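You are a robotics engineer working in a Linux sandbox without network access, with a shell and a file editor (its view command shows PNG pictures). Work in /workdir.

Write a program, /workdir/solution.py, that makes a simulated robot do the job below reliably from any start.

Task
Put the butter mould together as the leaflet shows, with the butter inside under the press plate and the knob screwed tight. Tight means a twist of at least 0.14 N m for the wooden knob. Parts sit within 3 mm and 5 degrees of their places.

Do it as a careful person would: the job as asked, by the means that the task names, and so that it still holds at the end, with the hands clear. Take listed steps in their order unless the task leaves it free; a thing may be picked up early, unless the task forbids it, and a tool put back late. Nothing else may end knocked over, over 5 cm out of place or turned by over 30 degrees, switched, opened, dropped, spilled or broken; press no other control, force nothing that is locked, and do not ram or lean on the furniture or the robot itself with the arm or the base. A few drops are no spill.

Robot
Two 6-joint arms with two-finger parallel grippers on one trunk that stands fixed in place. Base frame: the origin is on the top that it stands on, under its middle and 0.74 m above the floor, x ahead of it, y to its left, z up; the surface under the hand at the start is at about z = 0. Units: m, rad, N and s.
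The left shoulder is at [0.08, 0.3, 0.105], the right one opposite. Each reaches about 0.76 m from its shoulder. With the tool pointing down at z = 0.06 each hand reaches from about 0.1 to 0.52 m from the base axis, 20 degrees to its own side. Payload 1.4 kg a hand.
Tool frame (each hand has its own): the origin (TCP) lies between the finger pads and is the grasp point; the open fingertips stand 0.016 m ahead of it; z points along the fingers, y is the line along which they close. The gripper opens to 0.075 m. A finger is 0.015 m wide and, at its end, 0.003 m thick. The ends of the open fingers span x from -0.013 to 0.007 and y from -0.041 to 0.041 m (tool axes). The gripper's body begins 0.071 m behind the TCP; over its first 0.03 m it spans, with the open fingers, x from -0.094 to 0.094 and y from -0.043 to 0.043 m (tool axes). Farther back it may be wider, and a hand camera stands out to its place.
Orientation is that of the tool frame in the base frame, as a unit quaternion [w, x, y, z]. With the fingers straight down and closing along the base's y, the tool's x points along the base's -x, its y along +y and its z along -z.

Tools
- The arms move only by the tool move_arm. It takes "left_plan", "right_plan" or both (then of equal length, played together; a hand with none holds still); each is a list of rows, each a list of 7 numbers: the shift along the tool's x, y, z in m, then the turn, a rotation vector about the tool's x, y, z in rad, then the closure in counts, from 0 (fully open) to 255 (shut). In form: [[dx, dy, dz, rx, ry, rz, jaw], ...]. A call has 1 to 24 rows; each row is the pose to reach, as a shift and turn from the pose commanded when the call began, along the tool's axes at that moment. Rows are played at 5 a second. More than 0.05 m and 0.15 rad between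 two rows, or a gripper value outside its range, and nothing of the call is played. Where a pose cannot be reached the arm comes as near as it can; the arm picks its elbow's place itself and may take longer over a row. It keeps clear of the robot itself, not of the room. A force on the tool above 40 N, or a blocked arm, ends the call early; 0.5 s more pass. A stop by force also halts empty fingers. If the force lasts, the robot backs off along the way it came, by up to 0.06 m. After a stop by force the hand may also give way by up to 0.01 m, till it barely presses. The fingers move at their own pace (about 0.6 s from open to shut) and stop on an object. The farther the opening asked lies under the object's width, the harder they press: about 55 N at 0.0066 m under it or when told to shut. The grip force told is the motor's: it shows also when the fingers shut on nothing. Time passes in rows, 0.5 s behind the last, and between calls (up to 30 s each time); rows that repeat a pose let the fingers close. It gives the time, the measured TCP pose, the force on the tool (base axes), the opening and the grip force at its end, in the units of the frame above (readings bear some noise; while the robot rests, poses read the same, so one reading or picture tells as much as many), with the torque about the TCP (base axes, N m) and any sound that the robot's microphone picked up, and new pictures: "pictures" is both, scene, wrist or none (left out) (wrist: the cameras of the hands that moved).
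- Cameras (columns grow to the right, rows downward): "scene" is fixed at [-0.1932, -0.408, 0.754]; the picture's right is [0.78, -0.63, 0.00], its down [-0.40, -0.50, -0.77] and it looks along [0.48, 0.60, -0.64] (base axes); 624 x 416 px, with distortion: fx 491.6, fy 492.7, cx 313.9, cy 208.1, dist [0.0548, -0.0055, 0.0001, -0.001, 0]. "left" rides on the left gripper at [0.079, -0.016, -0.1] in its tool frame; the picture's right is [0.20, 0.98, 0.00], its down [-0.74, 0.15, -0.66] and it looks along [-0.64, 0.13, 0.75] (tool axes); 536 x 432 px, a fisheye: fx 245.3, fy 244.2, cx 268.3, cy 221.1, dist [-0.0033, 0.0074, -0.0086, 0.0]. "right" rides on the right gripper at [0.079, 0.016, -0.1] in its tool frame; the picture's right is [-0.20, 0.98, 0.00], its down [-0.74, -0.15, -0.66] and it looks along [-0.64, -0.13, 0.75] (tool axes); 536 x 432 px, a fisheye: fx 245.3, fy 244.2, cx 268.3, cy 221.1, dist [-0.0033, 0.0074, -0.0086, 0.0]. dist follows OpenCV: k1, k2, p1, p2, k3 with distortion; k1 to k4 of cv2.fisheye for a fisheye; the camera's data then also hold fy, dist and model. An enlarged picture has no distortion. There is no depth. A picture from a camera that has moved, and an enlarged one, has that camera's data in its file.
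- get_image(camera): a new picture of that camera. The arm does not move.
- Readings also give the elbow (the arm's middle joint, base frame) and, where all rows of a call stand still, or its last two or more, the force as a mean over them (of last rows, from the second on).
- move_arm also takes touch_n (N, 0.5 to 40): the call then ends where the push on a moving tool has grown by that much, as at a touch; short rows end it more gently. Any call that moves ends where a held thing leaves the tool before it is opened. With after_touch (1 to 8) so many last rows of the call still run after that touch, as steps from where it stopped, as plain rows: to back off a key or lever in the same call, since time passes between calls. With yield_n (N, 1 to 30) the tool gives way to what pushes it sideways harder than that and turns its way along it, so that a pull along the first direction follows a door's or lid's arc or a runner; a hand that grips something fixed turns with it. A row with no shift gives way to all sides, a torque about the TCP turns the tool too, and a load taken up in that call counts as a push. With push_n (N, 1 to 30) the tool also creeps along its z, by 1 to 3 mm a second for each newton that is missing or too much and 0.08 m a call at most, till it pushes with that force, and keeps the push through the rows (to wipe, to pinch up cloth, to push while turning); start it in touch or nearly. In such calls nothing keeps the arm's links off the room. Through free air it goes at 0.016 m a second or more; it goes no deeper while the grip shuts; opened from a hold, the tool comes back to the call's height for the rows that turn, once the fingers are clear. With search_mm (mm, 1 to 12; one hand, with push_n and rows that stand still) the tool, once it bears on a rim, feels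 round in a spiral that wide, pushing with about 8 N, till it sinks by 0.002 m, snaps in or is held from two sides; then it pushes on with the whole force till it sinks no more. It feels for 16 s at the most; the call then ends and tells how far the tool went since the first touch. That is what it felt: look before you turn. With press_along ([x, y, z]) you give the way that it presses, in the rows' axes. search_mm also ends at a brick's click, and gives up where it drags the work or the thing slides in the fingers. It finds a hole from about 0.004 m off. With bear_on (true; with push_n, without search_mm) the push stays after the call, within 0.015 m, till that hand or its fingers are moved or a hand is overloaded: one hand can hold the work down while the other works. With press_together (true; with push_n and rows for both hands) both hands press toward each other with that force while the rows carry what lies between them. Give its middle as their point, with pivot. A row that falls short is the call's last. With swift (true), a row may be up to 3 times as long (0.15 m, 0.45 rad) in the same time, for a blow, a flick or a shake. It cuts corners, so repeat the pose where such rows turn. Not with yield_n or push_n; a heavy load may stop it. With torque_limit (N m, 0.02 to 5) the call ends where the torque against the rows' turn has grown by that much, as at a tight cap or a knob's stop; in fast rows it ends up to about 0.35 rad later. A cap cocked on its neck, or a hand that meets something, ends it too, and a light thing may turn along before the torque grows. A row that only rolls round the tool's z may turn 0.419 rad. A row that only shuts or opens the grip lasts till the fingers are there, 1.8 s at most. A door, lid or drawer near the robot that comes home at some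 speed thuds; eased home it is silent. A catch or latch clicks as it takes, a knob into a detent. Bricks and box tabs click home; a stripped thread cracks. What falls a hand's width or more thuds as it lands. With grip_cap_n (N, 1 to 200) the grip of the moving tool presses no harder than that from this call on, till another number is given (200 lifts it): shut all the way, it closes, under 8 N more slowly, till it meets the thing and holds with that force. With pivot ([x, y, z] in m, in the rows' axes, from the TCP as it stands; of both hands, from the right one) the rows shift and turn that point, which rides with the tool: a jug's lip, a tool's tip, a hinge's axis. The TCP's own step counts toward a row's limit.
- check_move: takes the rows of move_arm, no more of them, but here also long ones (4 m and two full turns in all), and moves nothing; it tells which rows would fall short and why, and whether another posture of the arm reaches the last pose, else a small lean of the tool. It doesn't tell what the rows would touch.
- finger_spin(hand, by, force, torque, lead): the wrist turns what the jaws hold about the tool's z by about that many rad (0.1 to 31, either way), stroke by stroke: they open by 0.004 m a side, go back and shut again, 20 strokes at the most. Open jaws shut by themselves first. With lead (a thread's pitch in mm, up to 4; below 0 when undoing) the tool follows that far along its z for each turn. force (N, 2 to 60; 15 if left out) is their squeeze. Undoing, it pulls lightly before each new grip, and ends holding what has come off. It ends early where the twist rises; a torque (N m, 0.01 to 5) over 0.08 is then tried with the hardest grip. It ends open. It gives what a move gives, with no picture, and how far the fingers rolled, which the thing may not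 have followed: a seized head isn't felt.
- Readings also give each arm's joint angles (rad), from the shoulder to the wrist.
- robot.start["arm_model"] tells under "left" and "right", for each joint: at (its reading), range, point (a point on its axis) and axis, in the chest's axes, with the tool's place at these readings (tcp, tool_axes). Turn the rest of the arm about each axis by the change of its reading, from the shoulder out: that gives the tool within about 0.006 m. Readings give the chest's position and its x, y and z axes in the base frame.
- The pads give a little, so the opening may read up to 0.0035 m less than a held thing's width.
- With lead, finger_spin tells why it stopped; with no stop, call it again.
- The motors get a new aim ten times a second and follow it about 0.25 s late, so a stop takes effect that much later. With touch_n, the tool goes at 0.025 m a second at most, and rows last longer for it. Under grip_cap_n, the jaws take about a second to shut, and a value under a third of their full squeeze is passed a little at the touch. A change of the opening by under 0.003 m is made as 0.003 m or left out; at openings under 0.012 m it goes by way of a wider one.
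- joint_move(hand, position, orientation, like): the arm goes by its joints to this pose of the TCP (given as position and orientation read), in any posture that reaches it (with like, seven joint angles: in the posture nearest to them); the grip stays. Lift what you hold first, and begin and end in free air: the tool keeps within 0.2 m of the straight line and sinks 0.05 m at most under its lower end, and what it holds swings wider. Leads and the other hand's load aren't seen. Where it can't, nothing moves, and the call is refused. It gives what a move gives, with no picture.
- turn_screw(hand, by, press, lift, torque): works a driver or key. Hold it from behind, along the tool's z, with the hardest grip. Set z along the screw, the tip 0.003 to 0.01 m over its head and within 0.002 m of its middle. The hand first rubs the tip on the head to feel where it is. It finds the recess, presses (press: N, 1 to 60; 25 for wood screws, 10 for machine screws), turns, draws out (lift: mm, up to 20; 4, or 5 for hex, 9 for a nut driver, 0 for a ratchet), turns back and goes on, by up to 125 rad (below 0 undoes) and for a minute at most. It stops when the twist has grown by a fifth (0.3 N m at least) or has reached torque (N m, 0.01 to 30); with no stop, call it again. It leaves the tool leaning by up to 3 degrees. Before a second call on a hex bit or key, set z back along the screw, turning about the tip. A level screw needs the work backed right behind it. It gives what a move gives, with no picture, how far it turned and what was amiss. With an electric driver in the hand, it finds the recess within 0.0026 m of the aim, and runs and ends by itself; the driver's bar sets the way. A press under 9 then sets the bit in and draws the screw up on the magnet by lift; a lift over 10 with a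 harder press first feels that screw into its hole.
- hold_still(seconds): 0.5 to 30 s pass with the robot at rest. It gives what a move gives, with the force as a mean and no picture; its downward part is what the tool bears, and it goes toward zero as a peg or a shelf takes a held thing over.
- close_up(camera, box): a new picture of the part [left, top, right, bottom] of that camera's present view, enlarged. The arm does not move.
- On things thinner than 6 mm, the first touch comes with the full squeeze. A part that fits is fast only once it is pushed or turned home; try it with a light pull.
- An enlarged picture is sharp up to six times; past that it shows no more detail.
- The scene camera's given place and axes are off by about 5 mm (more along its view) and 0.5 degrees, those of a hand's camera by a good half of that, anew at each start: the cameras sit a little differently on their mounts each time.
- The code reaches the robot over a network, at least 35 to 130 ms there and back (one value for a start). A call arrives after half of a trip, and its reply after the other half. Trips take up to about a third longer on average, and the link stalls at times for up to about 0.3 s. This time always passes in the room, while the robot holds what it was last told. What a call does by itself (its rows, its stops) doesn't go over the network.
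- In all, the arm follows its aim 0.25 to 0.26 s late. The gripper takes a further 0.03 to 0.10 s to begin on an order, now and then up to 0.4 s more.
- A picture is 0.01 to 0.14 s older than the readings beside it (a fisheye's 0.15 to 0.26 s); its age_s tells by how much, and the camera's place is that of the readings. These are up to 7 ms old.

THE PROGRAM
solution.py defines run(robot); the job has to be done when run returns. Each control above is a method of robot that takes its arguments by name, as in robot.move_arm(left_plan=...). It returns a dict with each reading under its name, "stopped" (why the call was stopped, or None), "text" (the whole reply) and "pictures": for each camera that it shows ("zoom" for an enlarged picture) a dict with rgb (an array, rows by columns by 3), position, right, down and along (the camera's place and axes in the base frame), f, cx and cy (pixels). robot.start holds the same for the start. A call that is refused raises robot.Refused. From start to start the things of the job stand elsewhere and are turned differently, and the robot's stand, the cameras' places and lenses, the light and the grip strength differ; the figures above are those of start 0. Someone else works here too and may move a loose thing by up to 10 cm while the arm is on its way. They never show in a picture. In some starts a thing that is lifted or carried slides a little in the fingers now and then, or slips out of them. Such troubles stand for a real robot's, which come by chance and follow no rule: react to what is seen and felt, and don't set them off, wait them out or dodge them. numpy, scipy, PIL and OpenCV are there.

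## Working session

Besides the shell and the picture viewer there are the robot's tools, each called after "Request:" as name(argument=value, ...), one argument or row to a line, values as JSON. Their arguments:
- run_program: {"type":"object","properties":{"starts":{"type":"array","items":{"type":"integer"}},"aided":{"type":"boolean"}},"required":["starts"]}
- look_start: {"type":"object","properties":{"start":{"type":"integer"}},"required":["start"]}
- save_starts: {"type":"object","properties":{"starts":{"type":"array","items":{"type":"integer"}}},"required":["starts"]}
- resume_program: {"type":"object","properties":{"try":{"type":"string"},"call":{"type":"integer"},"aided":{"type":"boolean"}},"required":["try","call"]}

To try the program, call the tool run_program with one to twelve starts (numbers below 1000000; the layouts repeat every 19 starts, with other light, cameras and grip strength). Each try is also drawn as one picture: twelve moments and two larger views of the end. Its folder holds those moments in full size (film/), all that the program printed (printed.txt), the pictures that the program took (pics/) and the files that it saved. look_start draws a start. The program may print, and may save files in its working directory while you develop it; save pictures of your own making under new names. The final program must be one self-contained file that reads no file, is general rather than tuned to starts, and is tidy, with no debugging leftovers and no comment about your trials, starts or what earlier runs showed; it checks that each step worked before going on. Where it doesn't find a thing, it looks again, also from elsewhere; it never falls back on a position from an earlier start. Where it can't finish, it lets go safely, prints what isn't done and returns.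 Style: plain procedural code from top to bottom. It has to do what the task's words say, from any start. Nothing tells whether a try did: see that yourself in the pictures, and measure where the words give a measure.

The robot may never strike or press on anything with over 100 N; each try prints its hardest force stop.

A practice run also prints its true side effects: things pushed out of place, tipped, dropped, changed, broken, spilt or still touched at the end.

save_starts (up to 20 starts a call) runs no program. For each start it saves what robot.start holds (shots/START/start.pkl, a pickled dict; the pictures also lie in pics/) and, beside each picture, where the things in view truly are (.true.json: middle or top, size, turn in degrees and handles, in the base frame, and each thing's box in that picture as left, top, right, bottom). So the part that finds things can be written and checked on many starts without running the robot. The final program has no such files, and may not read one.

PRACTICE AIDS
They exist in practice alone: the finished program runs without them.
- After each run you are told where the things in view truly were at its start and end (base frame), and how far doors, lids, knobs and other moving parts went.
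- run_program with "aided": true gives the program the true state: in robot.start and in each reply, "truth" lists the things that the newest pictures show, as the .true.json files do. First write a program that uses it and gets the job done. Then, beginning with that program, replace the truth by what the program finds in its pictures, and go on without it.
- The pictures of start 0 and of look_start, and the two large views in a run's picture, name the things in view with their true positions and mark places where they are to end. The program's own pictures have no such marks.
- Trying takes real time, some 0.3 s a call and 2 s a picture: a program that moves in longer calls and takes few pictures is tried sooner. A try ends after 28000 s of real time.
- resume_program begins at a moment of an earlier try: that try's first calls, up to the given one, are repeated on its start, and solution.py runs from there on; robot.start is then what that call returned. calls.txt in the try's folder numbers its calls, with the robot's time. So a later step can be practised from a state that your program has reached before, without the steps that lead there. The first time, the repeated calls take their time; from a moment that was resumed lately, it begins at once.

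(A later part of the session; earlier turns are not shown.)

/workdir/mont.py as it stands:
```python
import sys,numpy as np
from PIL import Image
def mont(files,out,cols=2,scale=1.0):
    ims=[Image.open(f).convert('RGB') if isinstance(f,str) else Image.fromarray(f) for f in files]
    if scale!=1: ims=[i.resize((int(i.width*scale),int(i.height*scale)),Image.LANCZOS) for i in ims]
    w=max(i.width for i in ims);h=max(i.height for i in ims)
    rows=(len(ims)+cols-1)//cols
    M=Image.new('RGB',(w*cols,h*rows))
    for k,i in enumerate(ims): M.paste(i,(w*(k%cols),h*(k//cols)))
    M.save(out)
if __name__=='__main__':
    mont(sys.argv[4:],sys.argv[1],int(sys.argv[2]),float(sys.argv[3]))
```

```bash
cd /workdir; cat src/c_arm.py src/d_plan.py src/e_move.py
```

```text
# ---------------------------------------------------------------- arms
# An arm's joints truly stand at their readings plus fixed offsets, the whole arm is shifted,
# and its camera sits a little off its given mount.  Hand poses are true poses, not readings.

JOINTS = [0, 1, 3, 4, 5, 6]
AXES = (2, 1, 1, 1, 0, 2)
SQUARE = np.array([0, 0, 1, 1, 1, 0]) * np.pi / 2
DOWN = turn(1, np.pi)
OPEN = 0.075


def read_pose(reply, hand):
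    w, x, y, z = reply[hand + '_orientation']
    return pose(Rotation.from_quat([x, y, z, w]).as_matrix(), reply[hand + '_position'])


def make_arm(start, hand):
    """An arm's geometry at the joint angles SQUARE, where the tool points down, and its state."""
    model = start['arm_model'][hand]
    axes, points, at, limits = (np.array(model[key])[JOINTS] for key in ('axis', 'point', 'at', 'range'))
    points += start['chest position']
    T = np.eye(4)
    for k in range(6):
        swing = about(points[k], from_step(np.r_[0, 0, 0, unit(axes[k]) * (SQUARE[k] - at[k])]))
        axes[k], points[k] = T[:3, :3] @ axes[k], moved(T, points[k])
        T = T @ swing
    points[:, 1] = points[0, 1]
    points[4:] = points[5, 0], points[0, 1], points[4, 2]
    tool = read_pose(start, hand)
    given_mount = inv(tool) @ camera_pose(start['pictures'][hand])
    return SimpleNamespace(hand=hand, side=np.sign(points[0, 1]), points=points, limits=limits, tool=T @ tool,
                           signs=np.sign(axes[range(6), AXES]), given_mount=given_mount, mount=given_mount,
                           offsets=np.zeros(6), shift=np.zeros(3), joints=at, width=start[hand + '_width'],
                           aim=tool, opening=OPEN, holds=None, grip=None)


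def forward(arm, joints):
    """Tool pose(s) at joint angles."""
    T = np.eye(4)
    for k in range(6):
        T = T @ about(arm.points[k], turn(AXES[k], arm.signs[k] * (joints[..., k] - SQUARE[k])))
    return T @ arm.tool


def backward(arm, T):
    """Joint angles for tool pose(s), elbow up; NaN where out of reach."""
    M = T @ inv(arm.tool)
    wrist = M[..., :3, :3] @ arm.points[5] + M[..., :3, 3] - arm.points[0]
    swing = np.arctan2(wrist[..., 1], wrist[..., 0])
    R = turn(2, -swing) @ M
    pitch = np.arctan2(R[..., 0, 2], R[..., 2, 2])
    tip, roll = np.arcsin(-np.clip(R[..., 1, 2], -1, 1)), np.arctan2(R[..., 1, 0], R[..., 1, 1])
    foot, upper, fore, link = np.diff(arm.points[:5, 2] + 1j * arm.points[:5, 0])
    span = wrist[..., 2] + 1j * np.hypot(wrist[..., 0], wrist[..., 1]) - foot - link * np.exp(1j * pitch)
    cosine = (abs(span) ** 2 - abs(upper) ** 2 - abs(fore) ** 2) / (2 * abs(upper * fore))
    elbow = np.arccos(np.where(abs(cosine) < 1, cosine, np.nan)) - np.angle(fore / upper)
    shoulder = np.angle(span * np.conj(upper + fore * np.exp(1j * elbow)))
    return np.stack([swing, shoulder, elbow, pitch - shoulder - elbow, tip, roll], -1) * arm.signs + SQUARE


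def hand_at(arm, joints):
    """True hand pose(s) at joint readings."""
    return shift(*arm.shift) @ forward(arm, joints + arm.offsets)


def joints_at(arm, T):
    """Joint readings at true hand pose(s)."""
    return backward(arm, shift(*-arm.shift) @ T) - arm.offsets


def hand_pose(arm):
    return hand_at(arm, arm.joints)


def slack(arm, T):
    """How far (rad) the joints stay from their limits, and the elbow from straight, at hand pose(s)."""
    joints = joints_at(arm, T)
    room = np.minimum(joints - arm.limits[:, 0], arm.limits[:, 1] - joints).min(-1)
    return np.nan_to_num(np.minimum(room, joints[..., 2] - 0.55), nan=-1.0)


# ---------------------------------------------------------------- planning

CARRY = 0.105  # hand and load travel this high, over everything on the table
TIP = 0.016

# Where the parts belong, in the base's frame and in the leaflet's order.
PLACES = {
    'side': [flat(0, -0.035, 0.012, 0), flat(0, 0.035, 0.012, np.pi)],
    'end': [flat(x, 0, 0.022, np.pi / 2) for x in (-0.066, 0.066)],
    'clamp': [flat(x, 0, 0.052, np.pi / 2) for x in (-0.0854, 0.0854)],
    'butter': [shift(z=0.022)],
    'plate': [shift(z=0.072)],
    'knob': [shift(z=0.092)],
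}

# The width between the fingers, how deep they reach below the part's top, and its top.
GRIPS = {
    'side': (0.014, 0.028, 0.070),
    'end': (0.012, 0.025, 0.060),
    'clamp': (0.014, 0.013, 0.040),
    'butter': (0.050, 0.012, 0.050),
    'plate': (0.054, 0.011, 0.018),
    'knob': (0.032, 0.028, 0.038),
}

# A tight part goes in tilted, with the lower edge that the camera sees first.  It sways while it
# sinks, till that edge finds the gap, slides up to the gap's end and is then laid level.  Each line:
# the rows to get there, that edge's offset along the part and its height over its place (mm),
# the tilt (degrees), and how far this edge and the far one sway (mm).
ENTRIES = {
    'side': ((0, -4, 15, 4, 0, 0), (24, -4, 5, 4, 3, 3), (6, -3, -1, 4, 3, 3), (6, 5, -1, 4, 1, 1),
             (18, 5, -3, 0, 1, 3), (6, 2, -6, -1, 1, 2), (3, 0, -5, 0, 0, 0)),
    'end': ((0, -2, 65, 8, 0, 0), (24, -2, 56, 8, 2.5, 2.5), (6, 2.5, 55, 8, 1.5, 1.5), (24, 2.5, 54, 0, 1.5, 3),
            (6, 1.5, 47, 0, 1.5, 3)),
    'clamp': ((0, 4, 36, 7, 0, 0), (5, 4, 16, 7, 0, 0), (5, -2.5, 16, 7, 0, 0), (6, -2.5, 15, 0, 0, 0),
              (3, 0, 9, 0, 0, 0), (30, 0, 1, 0, 3, 3), (12, 0, -4, 0, 3, 3.5), (3, 0, -4, 0, 0, 0)),
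    'butter': ((0, 0, 68, 0, 0, 0), (12, 0, 52, 0, 1.5, 1.5)),
    'plate': ((0, -3, 15, 4, 0, 0), (24, -3, 5, 4, 3, 3), (6, 5, 4, 4, 1, 1), (24, 4.5, 2, 0, 1.5, 3.5),
              (3, 0, 2, 0, 0, 0)),
    'knob': ((0, 0, 17, 0, 0, 0), (18, 0, 4, 0, 2, 2), (2, 0, 4, 0, 0, 0)),
}

# In mm over its place: a part that lies lower than the first height has found its way in.
# It is then lowered to the second one, and let go.
HEIGHTS = {'side': (4, -5), 'end': (55.5, -5), 'clamp': (3, -4), 'butter': (58, 23), 'plate': (7.5, 2), 'knob': (10.3, 4)}
LEGS = joined_boxes([(-45, 45, -45, 45, 0, 150)], 'black')


def skin(pieces, spacing):
    """Points all over the surfaces of some convex pieces."""
    shares = np.array([(a, b, 24 - a - b) for a in range(25) for b in range(25 - a)]) / 24
    points = np.vstack([(shares @ piece[ConvexHull(piece).simplices]).reshape(-1, 3) for piece in pieces])
    return np.vstack([points[np.unique((points / spacing).round(), axis=0, return_index=True)[1]], *pieces])


FINGER = skin(hand_shape(0)['pieces'][:1], 0.008)
PALM = skin([hand_shape(0)['pieces'][2], box_corners((-80, -8, -36, 36, -230, -100)),
             box_corners((-10, 96, -30, 30, -140, -100))], 0.016)


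def hand_points(opening):
    finger = FINGER + (0, opening / 2, 0)
    return np.vstack([finger, finger * (1, -1, 1), PALM])


def load_points(part, grip):
    return moved(grip, part.shape['point'][::6])


def obstacles(world, *but):
    """Shapes and poses of what stands on the table, the robot's own feet included."""
    return standing(world, *but) + [(LEGS, shift(x, y)) for x, y in [(0, 0), *(arm.points[0, :2] for arm in world.arms)]]


def clearance(poses, points, things):
    """The least gap that points riding at these poses leave to the things and the table."""
    points = moved(poses, points).reshape(-1, 3)
    gap = points[:, 2].min() + 0.002
    for shape, T in things:
        corners = moved(T, shape['corners'])
        near = points[((points > corners.min(0) - 0.03) & (points < corners.max(0) + 0.03)).all(1)]
        if len(near):
            gap = min(gap, gap_to(shape, moved(inv(T), near)).min())
    return min(gap, 0.03)


def column(T, rise):
    """Poses on the way straight up from T."""
    return flat(0, 0, np.linspace(0, rise, 4), 0) @ T


def lifted(arm, T, rise, points=None):
    """The pose T raised, or raised till the points are that high; the tool leans and draws back where it must."""
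    out = T[:3, 3] - arm.points[0]
    heading = turn(2, np.arctan2(out[1], out[0]))
    lean, back = (a.ravel() for a in np.meshgrid(np.arange(-0.6, 0.8, 0.04), np.arange(0, 0.16, 0.01)))
    poses = about(T[:3, 3], heading @ turn(1, -lean) @ heading.T) @ T
    if points is not None:
        rise = np.maximum(0, rise - (poses[:, 2, :3] @ points.T + poses[:, 2, 3:]).min(1))
        back = back - max(0, 0.2 - np.hypot(*out[:2]))
    poses[:, :3, 3] -= back[:, None] * heading[:3, 0]
    poses[:, 2, 3] += rise
    room = slack(arm, poses)
    return poses[np.argmin(abs(lean) + 6 * back + 100 * np.maximum(0, 0.04 - room))]


def overhead(arm, T, points):
    return lifted(arm, T, CARRY, points)


def between(arm, A, B, step):
    """Poses after A up to B, with the joints turning evenly by at most step."""
    a, b = joints_at(arm, A), joints_at(arm, B)
    count = int(np.abs(b - a).max() / step) + 1
    return hand_at(arm, np.linspace(a, b, count + 1)[1:])


def route(arm, A, B, points):
    """Poses from A to B by way of the carrying height."""
    first, last = overhead(arm, A, points), overhead(arm, B, points)
    stops = [A, first, *(overhead(arm, T, points) for T in between(arm, first, last, 0.5)[:-1]), last, B]
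    return np.vstack([between(arm, a, b, 0.07) for a, b in zip(stops, stops[1:])])


def grasps(part):
    """The ways to hold a part, as hand poses in its frame, with the width between the fingers."""
    width, depth, top = GRIPS[part.kind]
    spins = np.arange(0, 2 * np.pi, np.pi / 8 if part.kind == 'knob' else np.pi)
    pitches = np.arange(-0.7, 0.71, 0.1)
    tips = flat(0, 0, top - depth + 0.007 * abs(np.sin(pitches)), 0) @ turn(1, pitches)
    poses = turn(2, spins)[:, None] @ tips @ DOWN @ shift(z=-TIP)
    return poses.reshape(-1, 4, 4), np.full(len(spins) * len(pitches), width)


def entry(part, grasp):
    """The part's poses, row by row, on its way into its place (which is the origin)."""
    keys = np.array(ENTRIES[part.kind], float)
    rows = np.arange(keys[:, 0].sum() + 1)
    along, height, tilt = (np.interp(rows, np.cumsum(keys[:, 0]), values) for values in keys.T[1:4])
    first, far = np.repeat(keys[:, 4:], np.maximum(keys[:, 0], 1).astype(int), 0).T * np.sin(rows * np.pi / 3) * MM
    near = np.sign(grasp[0, 0] + 1e-9)
    edge = near * part.shape['corners'][:, 0].max()
    return (flat(edge + near * along * MM, first, height * MM, (first - far) / (2 * edge))
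            @ turn(1, near * tilt * DEG) @ shift(-edge))


def wide(width):
    """The opening with which the fingers go down round a part."""
    return min(OPEN, width + 0.02)


def hover(part):
    """How far the hand has to rise for its fingers to be well clear of a part."""
    return GRIPS[part.kind][1] + 0.012 + 0.014 * (part.kind == 'plate')


def effort(world, *poses):
    """How awkward it is for each arm to pass through these hand poses; infinite where it can't."""
    room = np.array([np.min([slack(arm, T) for T in poses], 0) for arm in world.arms])
    lean = np.arccos(np.clip(-poses[0][..., 2, 2], -1, 1))
    return np.where((room > 0.03) & (lean < 1), lean + 0.03 / np.maximum(room, 0.03), np.inf)


def free_spots(world, part):
    """Upright poses for a part on the bare table, and how cramped each one is."""
    hull = ConvexHull(world.extent).equations
    x, y, yaw = RANDOM.uniform((0.14, -0.45, 0), (0.5, 0.55, 2 * np.pi), (4000, 3)).T
    spots = flat(x, y, 0, yaw)[(np.c_[x, y] @ hull[:, :2].T + hull[:, 2]).max(1) < 0]
    taken = np.ones((400, 800), np.uint8)
    for shape, T in obstacles(world, part):
        cv2.fillConvexPoly(taken, cv2.convexHull((moved(T, shape['corners'])[:, 1::-1] * 500 + (400, 0)).astype(np.int32)), 0)
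    gaps = cv2.distanceTransform(taken, cv2.DIST_L2, 3) / 500
    cells = (moved(spots, part.shape['point'][::8])[..., :2] * 500 + (0, 400)).astype(int)
    gap = gaps[cells[..., 0], cells[..., 1]].min(1)
    return spots[gap > 0.015], 0.02 / gap[gap > 0.015]


def plan_move(world, part, places):
    """The best arm and grasp to bring a part to one of its places, or else to a spot from where that can be done."""
    poses, widths = grasps(part)
    rise = shift(z=hover(part))
    to_pick = effort(world, part.pose @ poses, rise @ part.pose @ poses)[..., None]
    goals = world.mould.pose @ np.array(places)
    first, last = np.array([entry(part, grasp)[[0, -1]] @ grasp for grasp in poses]).swapaxes(0, 1)[:, :, None]
    to_place = 2 * effort(world, goals @ last, shift(z=0.005) @ goals @ first)
    costs = to_pick + to_place
    things = obstacles(world, part)
    for relay in (False, True):
        if relay:
            goals, cramped = free_spots(world, part)
            last = poses[:, None]
            to_spot = effort(world, goals @ last, rise @ goals @ last)
            costs = to_pick + to_spot + (to_spot + to_place.min(2, keepdims=True)).min((0, 1)) + cramped
        while np.isfinite(costs).any():
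            a, g, k = np.unravel_index(costs.argmin(), costs.shape)
            opening = wide(widths[g]) if relay else widths[g] + 0.004
            if clearance(column(part.pose @ poses[g], 0.03), hand_points(wide(widths[g])), things) < 0.003:
                costs[:, g] = np.inf
            elif clearance(column(shift(z=0.004) @ goals[k] @ last[g, 0], 0.03), hand_points(opening), things) < 0:
                costs[:, g, k] = np.inf
            else:
                return SimpleNamespace(arm=world.arms[a], grasp=poses[g], width=widths[g],
                                       spot=goals[k] if relay else None, place=None if relay else places[k])
    raise Trouble(f'neither hand can bring the {part.kind} to its place')


# ---------------------------------------------------------------- moving and looking

def note(world, reply):
    """Takes over the readings of a reply."""
    for arm in world.arms:
        arm.joints = backward(arm, read_pose(reply, arm.hand))
        arm.width = reply[arm.hand + '_width']
    return reply


def play(world, arm, aims, **options):
    """Plays rows of tool poses, as the readings have them; arm.aim keeps the one that was last commanded."""
    jaw = round(255 * (1 - arm.opening / OPEN))
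    for first in range(0, len(aims), 24):
        chunk = aims[first:first + 24]
        rows = [[*map(float, to_step(T)), jaw] for T in inv(arm.aim) @ chunk]
        reply = note(world, world.robot.move_arm(**{arm.hand + '_plan': rows}, **options))
        arm.aim = read_pose(reply, arm.hand) if reply['stopped'] else chunk[-1]
        if reply['stopped']:
            break
    return reply


def as_read(arm, poses):
    """The tool poses that the readings will give at these hand poses."""
    aims = forward(arm, joints_at(arm, np.reshape(poses, (-1, 4, 4))))
    if np.isnan(aims).any():
        raise Trouble('the way is out of reach')
    return aims


def paced(origin, aims, stride):
    """Rows that follow the aims, at most stride and 0.14 rad apart."""
    rows = [origin]
    while len(aims):
        ahead = np.array([to_step(T) for T in inv(rows[-1]) @ aims])
        sizes = np.maximum(np.linalg.norm(ahead[:, :3], axis=1) / stride, np.linalg.norm(ahead[:, 3:], axis=1) / 0.14)
        within = np.argmax(np.r_[sizes, 2] > 1)
        rows.append(aims[within - 1] if within else rows[-1] @ from_step(ahead[0] / np.ceil(sizes[0])))
        aims = aims[within:]
    return np.array(rows[1:] + rows[-1:])


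def follow(world, arm, poses, stride=0.035):
    """Moves the hand to a pose in free air, or along a path; where it comes to rest then counts as commanded."""
    reply = play(world, arm, paced(arm.aim, as_read(arm, poses), stride))
    arm.aim = read_pose(reply, arm.hand)
    if reply['stopped']:
        raise Trouble('the move was stopped: ' + reply['stopped'])


def set_fingers(world, arm, opening, **options):
    arm.opening = opening
    return play(world, arm, np.array([arm.aim] * 2), **options)


def carried_points(arm):
    points = hand_points(max(arm.width, arm.opening))
    return np.vstack([points, load_points(arm.holds, arm.grip)]) if arm.holds else points


def travel(world, arm, T):
    """Brings the hand to a pose by way of the carrying height."""
    follow(world, arm, route(arm, hand_pose(arm), T, carried_points(arm)))


def station(arm, bearing, radius, height, roll=0.0, lean=0.0):
    """A hand pose round the arm's foot; a positive bearing is toward the arm's own side."""
    return (flat(*arm.points[0, :2], 0, arm.side * bearing) @ shift(radius, 0, height)
            @ turn(1, -lean) @ turn(2, arm.side * roll) @ DOWN)


def look(world, arm):
    """A view from the hand's camera."""
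    picture = world.robot.get_image(camera=arm.hand)['pictures'][arm.hand]
    arm.joints = backward(arm, camera_pose(picture) @ inv(arm.given_mount))
    view = {'pictures': [picture], 'arm': arm, 'joints': arm.joints, 'hand': hand_shape(arm.width)}
    return posed(view)


def posed(view):
    """Sets a view's camera and hand where the arm's present calibration puts them."""
    arm = view['arm']
    hand = hand_at(arm, view['joints'])
    view.update(camera=hand @ arm.mount, screens=[(view['hand'], hand)])
    return view


def enlarge(world, view, points, least=90):
    """Adds to the view an enlarged picture of what lies round some points."""
    whole = view['pictures'][0]
    pixels = project(whole, moved(inv(view['camera']), np.reshape(points, (-1, 3))))
    pixels = pixels[in_picture(whole, pixels)]
    if len(pixels):
        middle = (pixels.min(0) + pixels.max(0)) / 2
        half = max(least, np.ptp(pixels, axis=0).max() + 12) / 2
        corner = np.clip(middle - half, 0, np.array(whole['rgb'].shape[1::-1]) - 2 * half)
        box = [int(v) for v in (*corner, *(corner + 2 * half))]
        view['pictures'].append(world.robot.close_up(camera=view['arm'].hand, box=box)['pictures']['zoom'])


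# Where each hand stands for the first look round: bearing, radius, height, roll and lean.
SURVEY = ((0.1, 0.38, 0.16, 0.0, 0.2), (0.3, 0.35, 0.155, 1.2, 0.08), (0.8, 0.38, 0.165, 0.0, 0.2),
          (0.9, 0.21, 0.15, 0.0, 0.0), (0.0, 0.2, 0.15, 0.0, 0.0), (-0.9, 0.22, 0.15, 0.0, 0.0),
          (-0.75, 0.34, 0.15, 0.9, 0.05), (-0.1, 0.35, 0.15, -1.4, 0.06))
REST = (0.9, 0.2, 0.155)


def rest(world, arm):
    """Takes an arm out of the way."""
    T = station(arm, *REST)
    if np.linalg.norm((hand_pose(arm) - T)[:3, 3]) > 0.03:
        travel(world, arm, T)
```

```bash
cd /workdir; cat src/f_survey.py; cat src/z_debug.py; cat dev/x_stats.py
```

```text
# ---------------------------------------------------------------- the first look round

AREA = (0.07, 0.66, -0.62, 0.72)
HOME = (0.0, 0.34, 0.11)
ERROR_SPREAD = np.r_[np.array([0.8, 0.5, 0.5, 3, 2.5, 2.5]) * DEG, [3 * MM] * 6, [0.35 * DEG] * 3]


def spread(mm, degrees):
    return np.r_[np.broadcast_to(mm, 3) * MM, np.broadcast_to(degrees, 3) * DEG]


def make_thing(kind, T=None, on=None):
    """A thing on the table; rest is the pose in which it lies, but for its place and turn."""
    return SimpleNamespace(kind=kind, shape=SHAPES[kind], pose=T, on=on,
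                           rest=shift(z=0.01 if on else 0.004 * (kind == 'butter')))


def relocate(world, thing, T):
    """Gives a thing a new pose; what stands on it goes along."""
    for other in world.things:
        if other.on is thing:
            relocate(world, other, T @ inv(thing.pose) @ other.pose)
    thing.pose = T


def period_of(kind):
    return 0.01 if kind == 'knob' else np.pi


def finger_tips(width):
    return np.array([(0.0059, side * (width / 2 + 0.0015), 0.0144) for side in (-1, 1)])


def find_finger_tips(arm, views):
    """Pixels of the open fingers' tips, dark against the brightest that the views show behind them."""
    bright = np.max([view['pictures'][0]['rgb'].max(2) for view in views], 0).astype(np.float32)
    tips = []
    for u, v in project(views[0]['pictures'][0], moved(inv(arm.mount), finger_tips(OPEN))).round().astype(int):
        patch = cv2.resize(bright[v - 22:v + 26, u - 24:u + 24], None, fx=4, fy=4, interpolation=cv2.INTER_CUBIC)
        dark = patch < (np.percentile(patch, 3) + np.median(patch[:100])) / 2
        labels = cv2.connectedComponents(dark.astype(np.uint8))[1]
        rows, columns = np.nonzero(labels == np.bincount(labels[-1][labels[-1] > 0], minlength=2).argmax())
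        tips.append((np.array([columns[rows < rows.min() + 8].mean(), rows.min()]) + 0.5) / 4 + (u - 24.5, v - 22.5))
    return np.array(tips)


def sighting(view, thing, found):
    """What a fit tells of the camera's pose against a thing, and how much that weighs."""
    seen = inv(view['camera']) @ found['pose']
    R, lever = seen[:3, :3].T, inv(seen)[:3, 3]
    carry = np.block([[R, np.cross(lever, R.T).T], [np.zeros((3, 3)), R]])
    doubt = 4 * inv(found['information'] + np.diag(spread(100, 100) ** -2)) + carry * spread(0.5, 0.15) ** 2 @ carry.T
    return SimpleNamespace(arm=view['arm'], joints=view['joints'], thing=thing, back=inv(seen),
                           weight=inv(np.linalg.cholesky(doubt)))


def adjust(arm, errors):
    """Gives an arm its errors: joint offsets, the hand's shift at the home pose, the camera's step off its mount."""
    home = backward(arm, station(arm, *HOME))
    arm.offsets, arm.mount = errors[:6], arm.given_mount @ from_step(errors[9:])
    arm.shift = errors[6:9] + (forward(arm, home) - forward(arm, home + arm.offsets))[:3, 3]


def calibrate(world, views, sightings):
    """Settles the arms' errors and the sighted things' places together."""
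    things = [t for t in world.things if any(s.thing is t for s in sightings)]
    places = np.array([t.pose for t in things]).reshape(-1, 4, 4)

    def misfits(x, tolerance):
        for thing, T in zip(things, places @ flat(x[30::3], x[31::3], 0, x[32::3])):
            thing.pose = T
        parts = [x[30:] / 0.1]
        for arm, errors in zip(world.arms, x[:30].reshape(2, 15)):
            adjust(arm, errors)
            tips = project(arm.lens, moved(inv(arm.mount), finger_tips(OPEN)))
            parts += [errors / ERROR_SPREAD, np.arcsinh(2 * (tips - arm.tips)).ravel()]
            own = [s for s in sightings if s.arm is arm]
            if own:
                cameras = hand_at(arm, np.array([s.joints for s in own])) @ arm.mount
                off = [s.back for s in own] @ inv(cameras) @ [s.thing.pose for s in own]
                steps = np.c_[off[:, :3, 3], Rotation.from_matrix(off[:, :3, :3]).as_rotvec()]
                miss = np.einsum('nij,nj->ni', [s.weight for s in own], steps)
                size = (miss ** 2).sum(1, keepdims=True) / tolerance ** 2 + 1e-9
                parts.append((miss * np.sqrt(np.log1p(size) / size)).ravel())
        return np.concatenate(parts)

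    x = np.zeros(30 + 3 * len(things))
    for tolerance in (30, 10, 3):
        x = least_squares(misfits, x, args=(tolerance,), x_scale=0.01, max_nfev=15).x
    misfits(x, tolerance)
    for view in views:
        posed(view)


def standing(world, *but):
    """Shapes and poses of the things whose places are known."""
    return [(t.shape, t.pose) for t in world.things if t.pose is not None and not any(t is b for b in but)]


def first_sightings(world, views, thing):
    """Finds a thing in each view on its own, as the arms are not calibrated yet, and keeps what agrees."""
    hits = []
    for view in views:
        x, y = view['camera'][:2, 3]
        area = (AREA[0], 0.58, max(AREA[2], y - 0.36), min(AREA[3], y + 0.36))
        for score, T in find([view], thing.shape, thing.rest, area, standing(world), 1,
                             period_of(thing.kind), 0.04):
            if score > 0.3:
                found = fit(view, thing.shape, T, spread(10, 3.5))
                if found['match'] > 0.5:
                    hits.append((score * found['match'], view, found))
    if not hits:
        return []
    places = np.array([found['pose'][:2, 3] for _, _, found in hits])
    agree = np.linalg.norm(places[:, None] - places, axis=-1) < 0.05
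    scores = np.array([hit[0] for hit in hits])
    best = (agree @ scores + scores).argmax()
    yaw = yaw_of(hits[best][2]['pose'])
    thing.pose = flat(*places[agree[best]].mean(0), 0, yaw) @ thing.rest
    sightings = []
    for _, view, found in itertools.compress(hits, agree[best]):
        if np.cos(yaw_of(found['pose']) - yaw) < 0:
            found = fit(view, thing.shape, found['pose'] @ turn(2, np.pi), spread(10, 3.5), search=False)
        if found['match'] > 0.5:
            sightings.append(sighting(view, thing, found))
    return sightings


def all_sightings(world, views, thing):
    """Fits a thing, from its known place, in every view that shows it well."""
    fits = [(view, fit(view, thing.shape, thing.pose, spread(4, 1.2), standing(world, thing))) for view in views]
    return [sighting(view, thing, found) for view, found in fits if found['match'] > 0.5 and found['count'] > 25]


def survey(world):
    """Looks round with both hands, calibrates the arms and finds the things."""
    views = []
    for arm in reversed(world.arms):
        own = []
        for where in SURVEY:
            travel(world, arm, station(arm, *where))
            own.append(look(world, arm))
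        rest(world, arm)
        arm.lens, arm.table, arm.tips = own[0]['pictures'][0], table_tint(own), find_finger_tips(arm, own)
        views += own
    kinds = ['base', 'sides', 'ends', 'butter', 'knob', 'plate']
    world.things = [make_thing(kind) for kind in kinds]
    calibrate(world, views, [s for thing in world.things for s in first_sightings(world, views, thing)])
    world.things = [make_thing(kind) for kind in kinds + ['clamp', 'clamp']]
    sightings = []
    for thing in world.things:
        for score, T in find(views, thing.shape, thing.rest, AREA, standing(world), 2, period_of(thing.kind)):
            thing.pose = T
            own = all_sightings(world, views, thing) if score > 0.2 else []
            if own:
                sightings += own
                break
            thing.pose = None
    calibrate(world, views, sightings)


def unpack(world, thing):
    """Takes a full holder for the holder and its two boards; the sides' grooves are first taken to face the robot."""
    board = thing.kind[:-1]
    T = thing.pose @ turn(2, np.pi * (thing.pose[0, 1] > 0))
    thing.kind, thing.shape, thing.pose = board + ' holder', SHAPES[board + ' holder'], T
    world.things += [make_thing(board, T @ slot, thing) for slot in IN_HOLDER]


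def overlay(view, items, k=0, scale=1.0):
    pic=view['pictures'][k];im=cv2.resize(pic['rgb'],None,fx=scale,fy=scale,interpolation=cv2.INTER_CUBIC)
    for n,(shape,T) in enumerate(items):
        eye=moved(inv(T),view['camera'][:3,3])-shape['point'];f1=(eye*shape['face1']).sum(1)>0;f2=(eye*shape['face2']).sum(1)>0
        ok=np.where(shape['smooth'],f1!=f2,f1|f2);ok[1::2]&=shape['smooth'][1::2]
        X=moved(T,shape['point']+1e-4*(shape['face1']+shape['face2']))[ok];X=moved(T,shape['point'])[ok][unhidden(view,X,items)]
        X=moved(inv(view['camera']),X);X=X[X[:,2]>.01]
        for u,v in (project(pic,X)+.5)*scale-.5:
            if abs(u)<5000 and abs(v)<5000: cv2.circle(im,(int(u*16),int(v*16)),9,[(0,255,0),(0,255,255),(255,0,255)][n%3],-1,cv2.LINE_AA,4)
    return im


np.set_printoptions(suppress=True,linewidth=200,precision=1)
SHOT=[0]
def snap(view,items,name):
    SHOT[0]+=1
    ims=[cv2.copyMakeBorder(overlay(view,items,k),0,536-p['rgb'].shape[0],0,0,0) for k,p in enumerate(view['pictures'])]
    cv2.imwrite('v%03d_%s.jpg'%(SHOT[0],name),np.hstack(ims)[...,::-1],[1,92])
def mmdeg(T): return to_step(T)/spread(1,1)
import pickle,sys,time,copy
KEEP=[False]
def bare(view):
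    return dict(view,pictures=[{k:v for k,v in p.items() if k not in('tints','light','materials')} for p in view['pictures']])
def keep(name,view,*rest):
    if KEEP[0]: pickle.dump((bare(view),*rest),open('k%03d_%s.pkl'%(SHOT[0]+1,name),'wb'))
class Counted:
    def __init__(s,robot,n=0): s.r=robot;s.n=n;s.truth={};s.last=robot.start
    def __getattr__(s,k):
        f=getattr(s.r,k)
        if not callable(f) or isinstance(f,type): return f
        def g(*a,**kw):
            s.n+=1;r=f(*a,**kw);s.last=r
            if r.get('truth'): s.truth=r['truth']
            if r.get('stopped') or 'heard' in r['text'].lower() or 'sound' in r['text'].lower(): print('   [call %d %s: %s | %s]'%(s.n,k,r.get('stopped'),[l for l in r['text'].splitlines() if 'heard' in l.lower() or 'sound' in l.lower()]))
            return r
        return g
def checkpoint(world,name,*more,quiet=False):
    r=world.robot;world.robot=None
    for a in world.arms: a.lens={k:v for k,v in a.lens.items() if k not in('tints','light','materials')}
    pickle.dump((r.n,world,*more),open(name+'.pkl','wb'));world.robot=r
    print('CHECKPOINT',name,r.n,file=sys.stdout if quiet else sys.__stdout__)
def restore(robot,path):
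    n,world,*more=pickle.load(open('/workdir/runs/'+path+'.pkl','rb'));world.robot=Counted(robot,n)
    return (world,*more)
def true_height(world,part,place):
    P=world.mould.pose@place;z=place[2,3]
    return [('true %.0f'%((t['foot_top_z'][0]-z)*1e3),t.get('tilt')) for t in world.robot.truth if part.kind in t['name'] and 'holder' not in t['name'] and 'dish' not in t['name'] and np.linalg.norm(t['centre'][:2]-P[:2,3])<.025]
def logged(f):
    def run(robot):
        out=sys.stdout;sys.stdout=open('full.txt','w',buffering=1)
        try: f(robot)
        finally: sys.stdout.close();sys.stdout=out
    return run
@logged
def run(robot):
    KEEP[0]=True
    world=begin(Counted(robot))
    try:
        assemble(world)
        for arm in world.arms: rest(world,arm)
        print('DONE',file=sys.__stdout__)
    except Trouble as e:
        msg=(type(e).__name__,str(e)[:110] if not isinstance(e,Lost) else e.args[0].kind,[a.holds.kind for a in world.arms if a.holds])
        print('FAIL',*msg,file=sys.__stdout__);print('FAIL',*msg)
        checkpoint(world,'fail')
```

```bash
cd /workdir; cat src/g_task.py; cat dev/lay.py; ls dev
```

```text
# ---------------------------------------------------------------- keeping track of things

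def levelled(thing, T):
    """The pose T set flat on what the thing rests on."""
    T = T @ inv(thing.rest)
    return flat(*T[:2, 3], 0, yaw_of(T)) @ thing.rest


def with_load(world, thing):
    """The shape of a thing together with what stands on it."""
    load = [(t.shape, inv(thing.pose) @ t.pose) for t in world.things if t.on is thing]
    return combined([(thing.shape, np.eye(4))] + load) if load else thing.shape


def spread_of(thing, level, height, tilt, yaw):
    """How far a resting thing's pose may be off (mm, degrees), along its own axes."""
    upright = abs(thing.rest[2, :3]) > 0.7
    return spread(np.where(upright, height, level), np.where(upright, yaw, tilt))


def refit(world, view, thing):
    """Checks that a thing is about where it was, and corrects its pose."""
    others = standing(world, thing, *(t for t in world.things if t.on is thing))
    found = fit(view, with_load(world, thing), levelled(thing, thing.pose), spread_of(thing, 3, 1.2, 0.4, 1.5), others)
    print('  refit', thing.kind, '%.2f' % found['match'], found['count'], mmdeg(inv(thing.pose) @ found['pose']))  #dbg
    snap(view, [(thing.shape, found['pose'])], 'refit_' + thing.kind[:5])  #dbg
    if found['match'] > 0.35:
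        relocate(world, thing, found['pose'])
    return found['match'] > 0.35


def close_view(world, arm, thing):
    view = look(world, arm)
    enlarge(world, view, moved(thing.pose, thing.shape['point']), 130)
    return view


# ---------------------------------------------------------------- picking up

def in_plane(T):
    """The share of a small step in the tool frame that a part can make between the fingers."""
    return from_step(to_step(T) * (1, 0, 1, 0, 1, 0))


def pick(world, part, places):
    """Takes and lifts a part; gives the plan that it is held for."""
    plan = plan_move(world, part, places)
    arm = plan.arm
    print('pick', part.kind, arm.hand, 'pitch %.1f' % np.arccos(-plan.grasp[2, 2]), 'relay' if plan.place is None else '')  #dbg
    for other in world.arms:
        if other is not arm:
            rest(world, other)
    arm.opening = wide(plan.width)
    rise = shift(z=hover(part))
    travel(world, arm, rise @ part.pose @ plan.grasp)
    view = close_view(world, arm, part)
    if part.on and not refit(world, view, part.on) or not refit(world, view, part):
        raise Lost(part)
    follow(world, arm, np.array([rise, np.eye(4)]) @ part.pose @ plan.grasp, 0.008)
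    if not refit(world, close_view(world, arm, part), part):
        raise Lost(part)
    T = part.pose @ plan.grasp
    if abs((inv(T) @ hand_pose(arm))[1, 3]) > 0.001:
        follow(world, arm, T)
    grip = in_plane(inv(hand_pose(arm)) @ T) @ inv(plan.grasp)
    set_fingers(world, arm, 0, grip_cap_n=5 if part.kind == 'butter' else 200)
    print('  width', arm.width)  #dbg
    if abs(arm.width - plan.width) > 0.005:
        set_fingers(world, arm, wide(plan.width))
        follow(world, arm, rise @ hand_pose(arm), 0.008)
        raise Trouble(f'the fingers missed the {part.kind}')
    arm.holds, arm.grasp, arm.grip = part, plan.grasp, grip
    part.pose = part.on = None
    follow(world, arm, shift(z=0.02) @ hand_pose(arm), 0.005)
    return plan


# ---------------------------------------------------------------- putting down

def see_load(world, arm):
    """Measures how the part sits in the hand; gives the view."""
    part = arm.holds
    view = look(world, arm)
    hand = hand_pose(arm)
    guess = hand @ in_plane(arm.grip @ arm.grasp) @ inv(arm.grasp)
    points = moved(guess, part.shape['point'])
    reach = moved(arm.grip, part.shape['point'])[:, 0]
    enlarge(world, view, points[reach > reach.max() - 0.02], 130)
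    enlarge(world, view, points[reach > 0], 220)
    across = abs(arm.grip[1, :3]) > 0.7
    keep('load', view, part.kind, guess, standing(world))  #dbg
    found = fit(view, part.shape, guess, spread(np.where(across, 0.5, 3), np.where(across, 3, 0.3)), standing(world))
    print('  load %.2f' % found['match'], mmdeg(inv(hand) @ found['pose'] @ arm.grasp), end='')  #dbg
    arm.grip = inv(hand) @ found['pose']
    view['screens'].append((part.shape, found['pose']))
    return view


def see_mould(world, view, others):
    """Corrects the mould's pose from a view."""
    mould = world.mould
    found = fit(view, mould.shape, levelled(mould, mould.pose), spread((2.5, 2.5, 1.5), (0.5, 0.5, 1)), others)
    print(' mould %.2f' % found['match'], end='')  #dbg
    if found['match'] < 0.3:
        raise Lost(mould)
    mould.pose = found['pose']


def see_work(world, arm, place):
    """Measures the held part and the mould in one view; gives the part's pose against its place."""
    view = see_load(world, arm)
    see_mould(world, view, standing(world, world.mould))
    off = inv(world.mould.pose @ place) @ hand_pose(arm) @ arm.grip
    print(' off', mmdeg(off), true_height(world, arm.holds, place))  #dbg
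    keep('work', view, arm.holds.kind, world.mould.shape, world.mould.pose, place, world.robot.truth)  #dbg
    snap(dict(view, screens=view['screens'][:1]), [view['screens'][1], (world.mould.shape, world.mould.pose)], 'work_' + arm.holds.kind)  #dbg
    return off


def line_up(world, arm, place, start):
    """Brings the held part to the start of its way in, by sight."""
    corners = arm.holds.shape['corners']
    for attempt in range(3):
        off = see_work(world, arm, place)
        if attempt == 2 or attempt and abs(moved(off, corners) - moved(start, corners)).max() < 0.004:
            return
        follow(world, arm, world.mould.pose @ place @ start @ inv(arm.grip), 0.005)


def proud(part, off):
    """How high (mm) the highest corner of a part stands over its place."""
    corners = part.shape['corners']
    return (moved(off, corners) - corners)[:, 2].max() / MM


def sink(world, arm, place, top, bottom):
    """Lowers a part that is in its guides, with a slight shake."""
    rows = np.arange(1, 19)
    heights = np.interp(rows, (0, 15), (top, bottom))
    way = flat(MM * np.sin(rows * np.pi / 2), 1.3 * MM * np.sin(rows * np.pi / 3), heights, 0)
    play(world, arm, as_read(arm, world.mould.pose @ place @ way @ inv(arm.grip)))


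def let_go(world, arm, room):
    """Opens the fingers by this much and lifts them off the part."""
    part = arm.holds
    part.pose = hand_pose(arm) @ arm.grip
    set_fingers(world, arm, min(OPEN, arm.width + room))
    arm.holds = None
    rises = np.linspace(0.01, hover(part) + 0.004, 4)
    follow(world, arm, np.array([lifted(arm, hand_pose(arm), rise) for rise in rises]), 0.006)


def insert(world, plan):
    """Feels the held part into its place, and lets go of it."""
    arm, place = plan.arm, plan.place
    part = arm.holds
    way = entry(part, plan.grasp)
    found_way, bottom = HEIGHTS[part.kind]
    travel(world, arm, shift(z=0.005) @ world.mould.pose @ place @ way[0] @ inv(arm.grip))
    for aside in (0, 0, 1, -1, 0, 1.5, -1.5):
        line_up(world, arm, place, way[0])
        play(world, arm, as_read(arm, world.mould.pose @ place @ shift(y=aside * MM) @ way[1:] @ inv(arm.grip)))
        off = see_work(world, arm, place)
        print('TRIAL', part.kind, proud(part, off) < found_way, '%.1f' % proud(part, off), mmdeg(off), true_height(world, part, place))  #dbg
        if proud(part, off) < found_way:
            if way[-1, 2, 3] > (bottom + 1) * MM:
                sink(world, arm, place, way[-1, 2, 3], bottom * MM)
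            let_go(world, arm, 0.006 if part.kind == 'clamp' else 0.01)
            return
        follow(world, arm, shift(z=way[0, 2, 3] + 0.002 - off[2, 3]) @ hand_pose(arm), 0.005)
    raise Trouble(f'the {part.kind} does not go into its place')


def set_down(world, plan):
    arm = plan.arm
    travel(world, arm, shift(z=0.015) @ plan.spot @ inv(arm.grip))
    see_load(world, arm)
    follow(world, arm, np.array([shift(z=0.006), shift(z=-0.002)]) @ plan.spot @ inv(arm.grip), 0.002)
    part = arm.holds
    let_go(world, arm, 0.014)
    part.rest = np.eye(4)
    part.pose = levelled(part, part.pose)


def inspect(world, arm, part, place):
    """Measures a part that has been let go; gives its pose against its place."""
    part.pose = world.mould.pose @ place
    view = close_view(world, arm, part)
    enlarge(world, view, part.pose[:3, 3], 250)
    see_mould(world, view, standing(world, world.mould))
    found = fit(view, part.shape, world.mould.pose @ place, spread((2, 1.5, 3), (1, 2, 0.7)), standing(world, part))
    part.pose = found['pose']
    off = inv(world.mould.pose @ place) @ part.pose
    print('\nINSPECT', part.kind, '%.2f' % found['match'], found['count'], '%.1f' % proud(part, off), mmdeg(off), true_height(world, part, place))  #dbg
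    keep('insp', view, part.kind, world.mould.shape, world.mould.pose, place, world.robot.truth)  #dbg
    snap(view, [(part.shape, part.pose), (world.mould.shape, world.mould.pose)], 'insp_' + part.kind)  #dbg
    return off


def join(world, part, place):
    """Makes a part that is in its place a piece of the mould."""
    world.things.remove(part)
    world.mould.shape = combined([(world.mould.shape, np.eye(4)), (part.shape, place)])


# ---------------------------------------------------------------- screwing the knob on

PITCH = 0.00125
TWIST = 0.3  # N m: well over what counts as tight, and well under what turns the mould on the table


def longest_stroke(world, knob):
    """The arm, and the hand's poses against the knob, that turn it clockwise by the most at a time."""
    best = (0, None, None)
    grasp_poses = grasps(knob)[0]
    angles = np.arange(0, 4 * np.pi, 0.13)
    for arm, grasp in itertools.product(world.arms, grasp_poses[abs(grasp_poses[:, 1, 1] - 1) < 1e-6]):
        poses = turn(2, -angles) @ grasp
        room = slack(arm, flat(*knob.pose[:2, 3], world.mould.pose[2, 3] + 0.102, 0) @ poses)
        for fine, run in itertools.groupby(range(len(poses)), lambda i: room[i] > 0.05):
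            run = list(run)[:25]
            worth = fine * len(run) * (1 - 0.5 * np.arccos(-grasp[2, 2]))
            if worth > best[0]:
                best = (worth, arm, poses[run])
    if best[0] < 4:
        raise Trouble('neither hand can turn the knob')
    return best[1:]


def screw(world, knob, place):
    """Turns the knob down its stud, stroke by stroke, till it is tight."""
    arm, stroke = longest_stroke(world, knob)
    print('stroke', arm.hand, len(stroke), np.arccos(-stroke[0, 2, 2]))  #dbg
    for other in world.arms:
        if other is not arm:
            rest(world, other)
    arm.opening = 0.05
    middle = len(stroke) // 2
    travel(world, arm, lifted(arm, flat(*knob.pose[:3, 3], 0) @ stroke[middle], hover(knob)))
    height = inspect(world, arm, knob, shift(z=0.008) @ place)[2, 3] + 0.008
    seat = flat(*knob.pose[:2, 3], (world.mould.pose @ place)[2, 3], 0)
    follow(world, arm, shift(z=height) @ seat @ stroke[middle], 0.008)
    at, stops = middle, 0
    for _ in range(round(110 / (0.13 * len(stroke)))):
        poses = shift(z=height) @ seat @ stroke
        follow(world, arm, poses[at::-1])
        set_fingers(world, arm, 0, grip_cap_n=35)
        if abs(arm.width - 0.031) > 0.005:
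            raise Lost(knob)
        if stops:
            poses = np.vstack([between(arm, a, b, 0.045) for a, b in zip(poses[:6], poses[1:])])
        reply = play(world, arm, as_read(arm, shift(z=-0.002) @ poses[1:]), torque_limit=TWIST)
        at = np.argmin(abs(joints_at(arm, seat @ stroke)[:, 5] - arm.joints[5]))
        set_fingers(world, arm, 0.05)
        height = max(0, height - at * 0.13 / (2 * np.pi) * PITCH)
        stops = stops + 1 if reply['stopped'] and 'torque' in reply['stopped'] else 0
        print('  turned', at, stops, '%.1f' % (height / MM), reply[arm.hand + '_ft_torque'])  #dbg
        if stops == 2:
            break
    follow(world, arm, np.array([lifted(arm, hand_pose(arm), rise) for rise in (0.015, 0.03, hover(knob))]), 0.006)
    if proud(knob, inspect(world, arm, knob, place)) > 3 or stops < 2:
        raise Trouble('the knob is not tight')


# ---------------------------------------------------------------- the job

def turns_of(kind, place):
    """The poses in which a part fills its place."""
    return [place @ turn(2, angle) for angle in np.arange(0, 2 * np.pi, {'side': 2, 'knob': 0.125}.get(kind, 1) * np.pi)]


def fit_part(world, kind, places):
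    """Takes a part of this kind a step toward one of the places; gives those that are left."""
    part = next(t for t in world.things if t.kind == kind)
    plan = pick(world, part, [T for place in places for T in turns_of(kind, place)])
    if plan.place is None:
        set_down(world, plan)
        return places
    insert(world, plan)
    if kind == 'knob':
        screw(world, part, plan.place)
    off = inspect(world, plan.arm, part, plan.place) if kind != 'knob' else np.eye(4)
    join(world, part, plan.place @ shift(*off[:2, 3]))
    if kind == 'plate':
        world.places['knob'] = [shift(*(plan.place @ off)[:2, 3]) @ PLACES['knob'][0]]
    return [T for T in places if np.linalg.norm((T - plan.place)[:3, 3]) > 0.01]


def begin(robot):
    world = SimpleNamespace(robot=robot, arms=[make_arm(robot.start, hand) for hand in HANDS], things=[], places=dict(PLACES))
    survey(world)
    world.mould = world.things[0]
    world.extent = [t.pose[:2, 3] for t in world.things] + [arm.points[0, :2] for arm in world.arms]
    for thing in list(world.things):
        if thing.kind in ('sides', 'ends'):
            unpack(world, thing)
        if thing.kind == 'butter':
            world.things.append(make_thing('dish', shift(z=-0.004) @ thing.pose))
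    return world


def assemble(world):
    for kind in PLACES:
        while world.places[kind]:
            checkpoint(world, kind + str(len(world.places[kind])), quiet=True)  #dbg
            world.places[kind] = fit_part(world, kind, world.places[kind])
from sol import *
import pickle,sys,os,json
KIND={'mould base':'base','side holder':'side holder','end holder':'end holder','mould clamp':'clamp','butter block':'butter','press plate':'plate','wooden knob':'knob','mould side':'side','mould end':'end','butter dish':'dish'}
def tpose(t):
    k=KIND[t['name']];return flat(t['centre'][0],t['centre'][1],t['centre'][2]-t['size'][2]/2,(t['yaw']+(90 if k in('end','clamp','end holder') else 0))*DEG)
def truths(i,both=True):
    T=[]
    for j in ((i%19,i%19+19) if both else (i,)):
      for c in ('scene','left','right'):
        for t in json.load(open(f'/workdir/shots/{j}/pics/000_{c}.true.json'))['things']:
            if t['name'] in KIND and not any(u['name']==t['name'] and np.linalg.norm(np.subtract(u['centre'],t['centre']))<.03 for u in T): T.append(t)
    return T
SHAPES.setdefault('dish',joined_boxes([(-80,80,-50,50,0,4)],'white'))
def true_world(i):
    s=pickle.load(open(f'/workdir/shots/{i}/start.pkl','rb'))
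    return SimpleNamespace(arms=[make_arm(s,h) for h in HANDS],things=[SimpleNamespace(kind=KIND[t['name']],shape=SHAPES[KIND[t['name']]],pose=tpose(t)) for t in truths(i)])
def load_survey(i):
    import glob
    s,V,sc=pickle.load(open(sorted(glob.glob(f'/workdir/runs/*_start{i}/log.pkl'))[-1],'rb'))
    w=SimpleNamespace(arms=[make_arm(s,h) for h in HANDS],things=[]);A=dict(zip(HANDS,w.arms))
    views=[posed({'pictures':[p],'arm':A[h],'joints':q,'hand':hand_shape(.075)}) for h,q,p in V]
    for a in w.arms:
        own=[v for v in views if v['arm'] is a];a.table=table_tint(own);a.tips=find_finger_tips(a,own);a.lens=own[0]['pictures'][0]
    return w,views
def err(thing,i):
    k={'sides':'side holder','ends':'end holder'}.get(thing.kind,thing.kind)
    T=min((tpose(t) for t in truths(i) if KIND[t['name']]==k),key=lambda T:np.linalg.norm(T[:2,3]-thing.pose[:2,3]))
    return np.r_[(thing.pose-T)[:2,3]*1e3,((yaw_of(thing.pose)-yaw_of(T))/DEG+90)%180-90 if k!='knob' else 0]
__pycache__
cal0.pkl
cal1.pkl
cal2.pkl
cal3.pkl
cal4.pkl
cal5.pkl
cal6.pkl
cal7.pkl
cal8.pkl
cal9.pkl
colours.pkl
fit17.pkl
fit7.pkl
fit8.pkl
k0.py
kin.pkl
lay.py
mont.py
o1.txt
o2.txt
sol.py
t1.py
t10.py
t11.py
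t12.py
t13.py
t14.py
t15.py
t16.py
t17.py
t2.py
t3.py
t4.py
t5.py
t6.py
t7.py
t8.py
t9.py
t_reach.py
t_worn.py
v0.py
v1.py
v2.py
x_collect.py
x_knob.py
x_knob2.py
x_knob3.py
x_side.py
x_stats.py
x_trials.py
```

```bash
cd /workdir/runs; ls; ls 019_start3 | tail -30; tail -25 019_start3/full.txt; tail -12 019_start7/full.txt; ls 019_start0; cat 019_start0/printed.txt; free -m
```

```text
002_start7
003_start7
004_start7
005_start17
005_start7
005_start8
005_start9
006_start17
006_start7
006_start8
008_start5
009_start0
009_start1
009_start2
009_start3
009_start4
009_start5
009_start6
009_start7
009_start8
009_start9
010_start1
011_start1
012_start2
013_start2
014_start4
014_start5
014_start8
015_start8
016_start8
017_start8
018_start8
019_start0
019_start3
019_start5
019_start6
019_start7
019_start9
k013_work.pkl
k014_load.pkl
k014_work.pkl
k015_load.pkl
k015_work.pkl
k016_insp.pkl
pics
printed.txt
side1.pkl
side2.pkl
solution.py
v001_refit_side .jpg
v002_refit_side.jpg
v003_refit_side.jpg
v004_work_side.jpg
v005_work_side.jpg
v006_work_side.jpg
v007_insp_side.jpg
v008_refit_side .jpg
v009_refit_side.jpg
v010_refit_side.jpg
v011_refit_side.jpg
v012_refit_side.jpg
v013_work_side.jpg
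v014_work_side.jpg
v015_work_side.jpg
v016_insp_side.jpg
v017_refit_end h.jpg
v018_refit_end.jpg
v019_refit_end.jpg
 mould 0.71
INSPECT side 0.53 236 -0.2 [ 1.7 -0.1 -1.7 -0.4 -0.8  0. ] [('true 0', 0)]
CHECKPOINT side1 62
pick side left pitch 0.1 relay
  refit side holder 0.59 586 [ 0.6  1.  -0.2 -0.1 -0.   0.2]
  refit side 0.55 250 [-1.7 -0.5 -2.4 -0.7  1.4  0.2]
  refit side 0.50 231 [ 1.  -0.8  1.2  0.4 -0.9 -0.5]
  width 0.0137
  load 0.41 [ 0.   0.7 -3.9  0.8 -1.6  0.5]CHECKPOINT side1 79
pick side left pitch 0.0 
  refit side 0.56 380 [-1.5 -1.4  1.1 -0.   0.8  0. ]
  refit side 0.50 345 [ 0.6 -0.1 -1.7  0.2 -0.6 -0. ]
  width 0.0137
  load 0.36 [ 2.   1.   1.4  0.5  0.1 -0.1] mould 0.61 off [-5.8  1.4 31.4  0.9  4.3 -0.2] [('true 24', 5)]
  load 0.34 [2.  0.5 0.2 0.3 0.2 0.1] mould 0.62 off [-4.2  0.8 20.6  0.3  3.9  0. ] [('true 13', 4)]
  load 0.39 [ 2.   1.2  2.2  0.1  0.  -0.1] mould 0.60 off [-0.9 -0.6 -0.9 -0.4  0.5  0.1] [('true 0', 1)]
TRIAL side True -0.0 [-0.9 -0.6 -0.9 -0.4  0.5  0.1] [('true 0', 1)]
 mould 0.59
INSPECT side 0.59 270 0.1 [-1.3 -0.1 -0.7 -0.3  0.5 -0.1] [('true 0', 0)]
CHECKPOINT end2 108
pick end left pitch 0.5 
  refit end holder 0.50 490 [-1.5 -0.1  2.1 -0.3  0.   0.1]
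  refit end 0.37 192 [-1.3 -0.3 -0.6 -0.2  0.  -0.1]
  refit end 0.31 169 [-2.1  1.1  0.3 -0.   0.5 -0.2]
FAIL Lost end []
  load 0.26 [0.2 0.8 2.3 0.6 0.4 0.3] mould 0.56 off [ 4.6  0.2 30.  -0.7 -4.6 -0.4] [('true 22', 5)]
  load 0.26 [ 0.1  0.7  1.9  0.6 -0.1  0.4] mould 0.54 off [ 4.9  1.4 23.7  0.1 -4.8 -0. ] [('true 16', 5)]
  load 0.31 [0.1 0.7 1.8 0.3 0.1 0.1] mould 0.56 off [ 0.3 -0.1 -0.8  0.4  0.4 -0. ] [('true 0', 1)]
TRIAL side True -0.1 [ 0.3 -0.1 -0.8  0.4  0.4 -0. ] [('true 0', 1)]
 mould 0.62
INSPECT side 0.36 288 -0.7 [ 0.4 -0.4 -1.  -0.3  0.2 -0.1] [('true 0', 0)]
CHECKPOINT end2 103
pick end left pitch 0.2 
  refit end holder 0.55 486 [-1.   2.1 -0.1  0.6  0.   0.4]
  refit end 0.44 193 [ 1.4  0.1 -0.9  0.  -0.2 -0.3]
  refit end 0.34 198 [ 1.6 -0.7  1.7 -0.3  0.   0.1]
FAIL Lost end []
calls.txt
film
film.png
full.txt
pics
printed.txt
solution.py
               total        used        free      shared  buff/cache   available
Mem:            3987         340        3129          13         747        3646
Swap:              0           0           0
```

```bash
cd /workdir/runs; python3 ../mont.py ../pics/a.png 1 1 019_start3/v0{19,18}_refit_end.jpg; ls 019_start7/*refit_end.jpg; python3 ../mont.py ../pics/b.png 1 1 019_start7/*refit_end.jpg; cat 019_start0/calls.txt | tail -8
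```

```text
019_start7/v019_refit_end.jpg
019_start7/v020_refit_end.jpg
27 40.5 s get_image
28 42.7 s move_arm
29 42.8 s get_image
30 46.0 s move_arm
31 46.1 s get_image
32 50.1 s move_arm
33 50.2 s get_image
34 55.2 s move_arm
```

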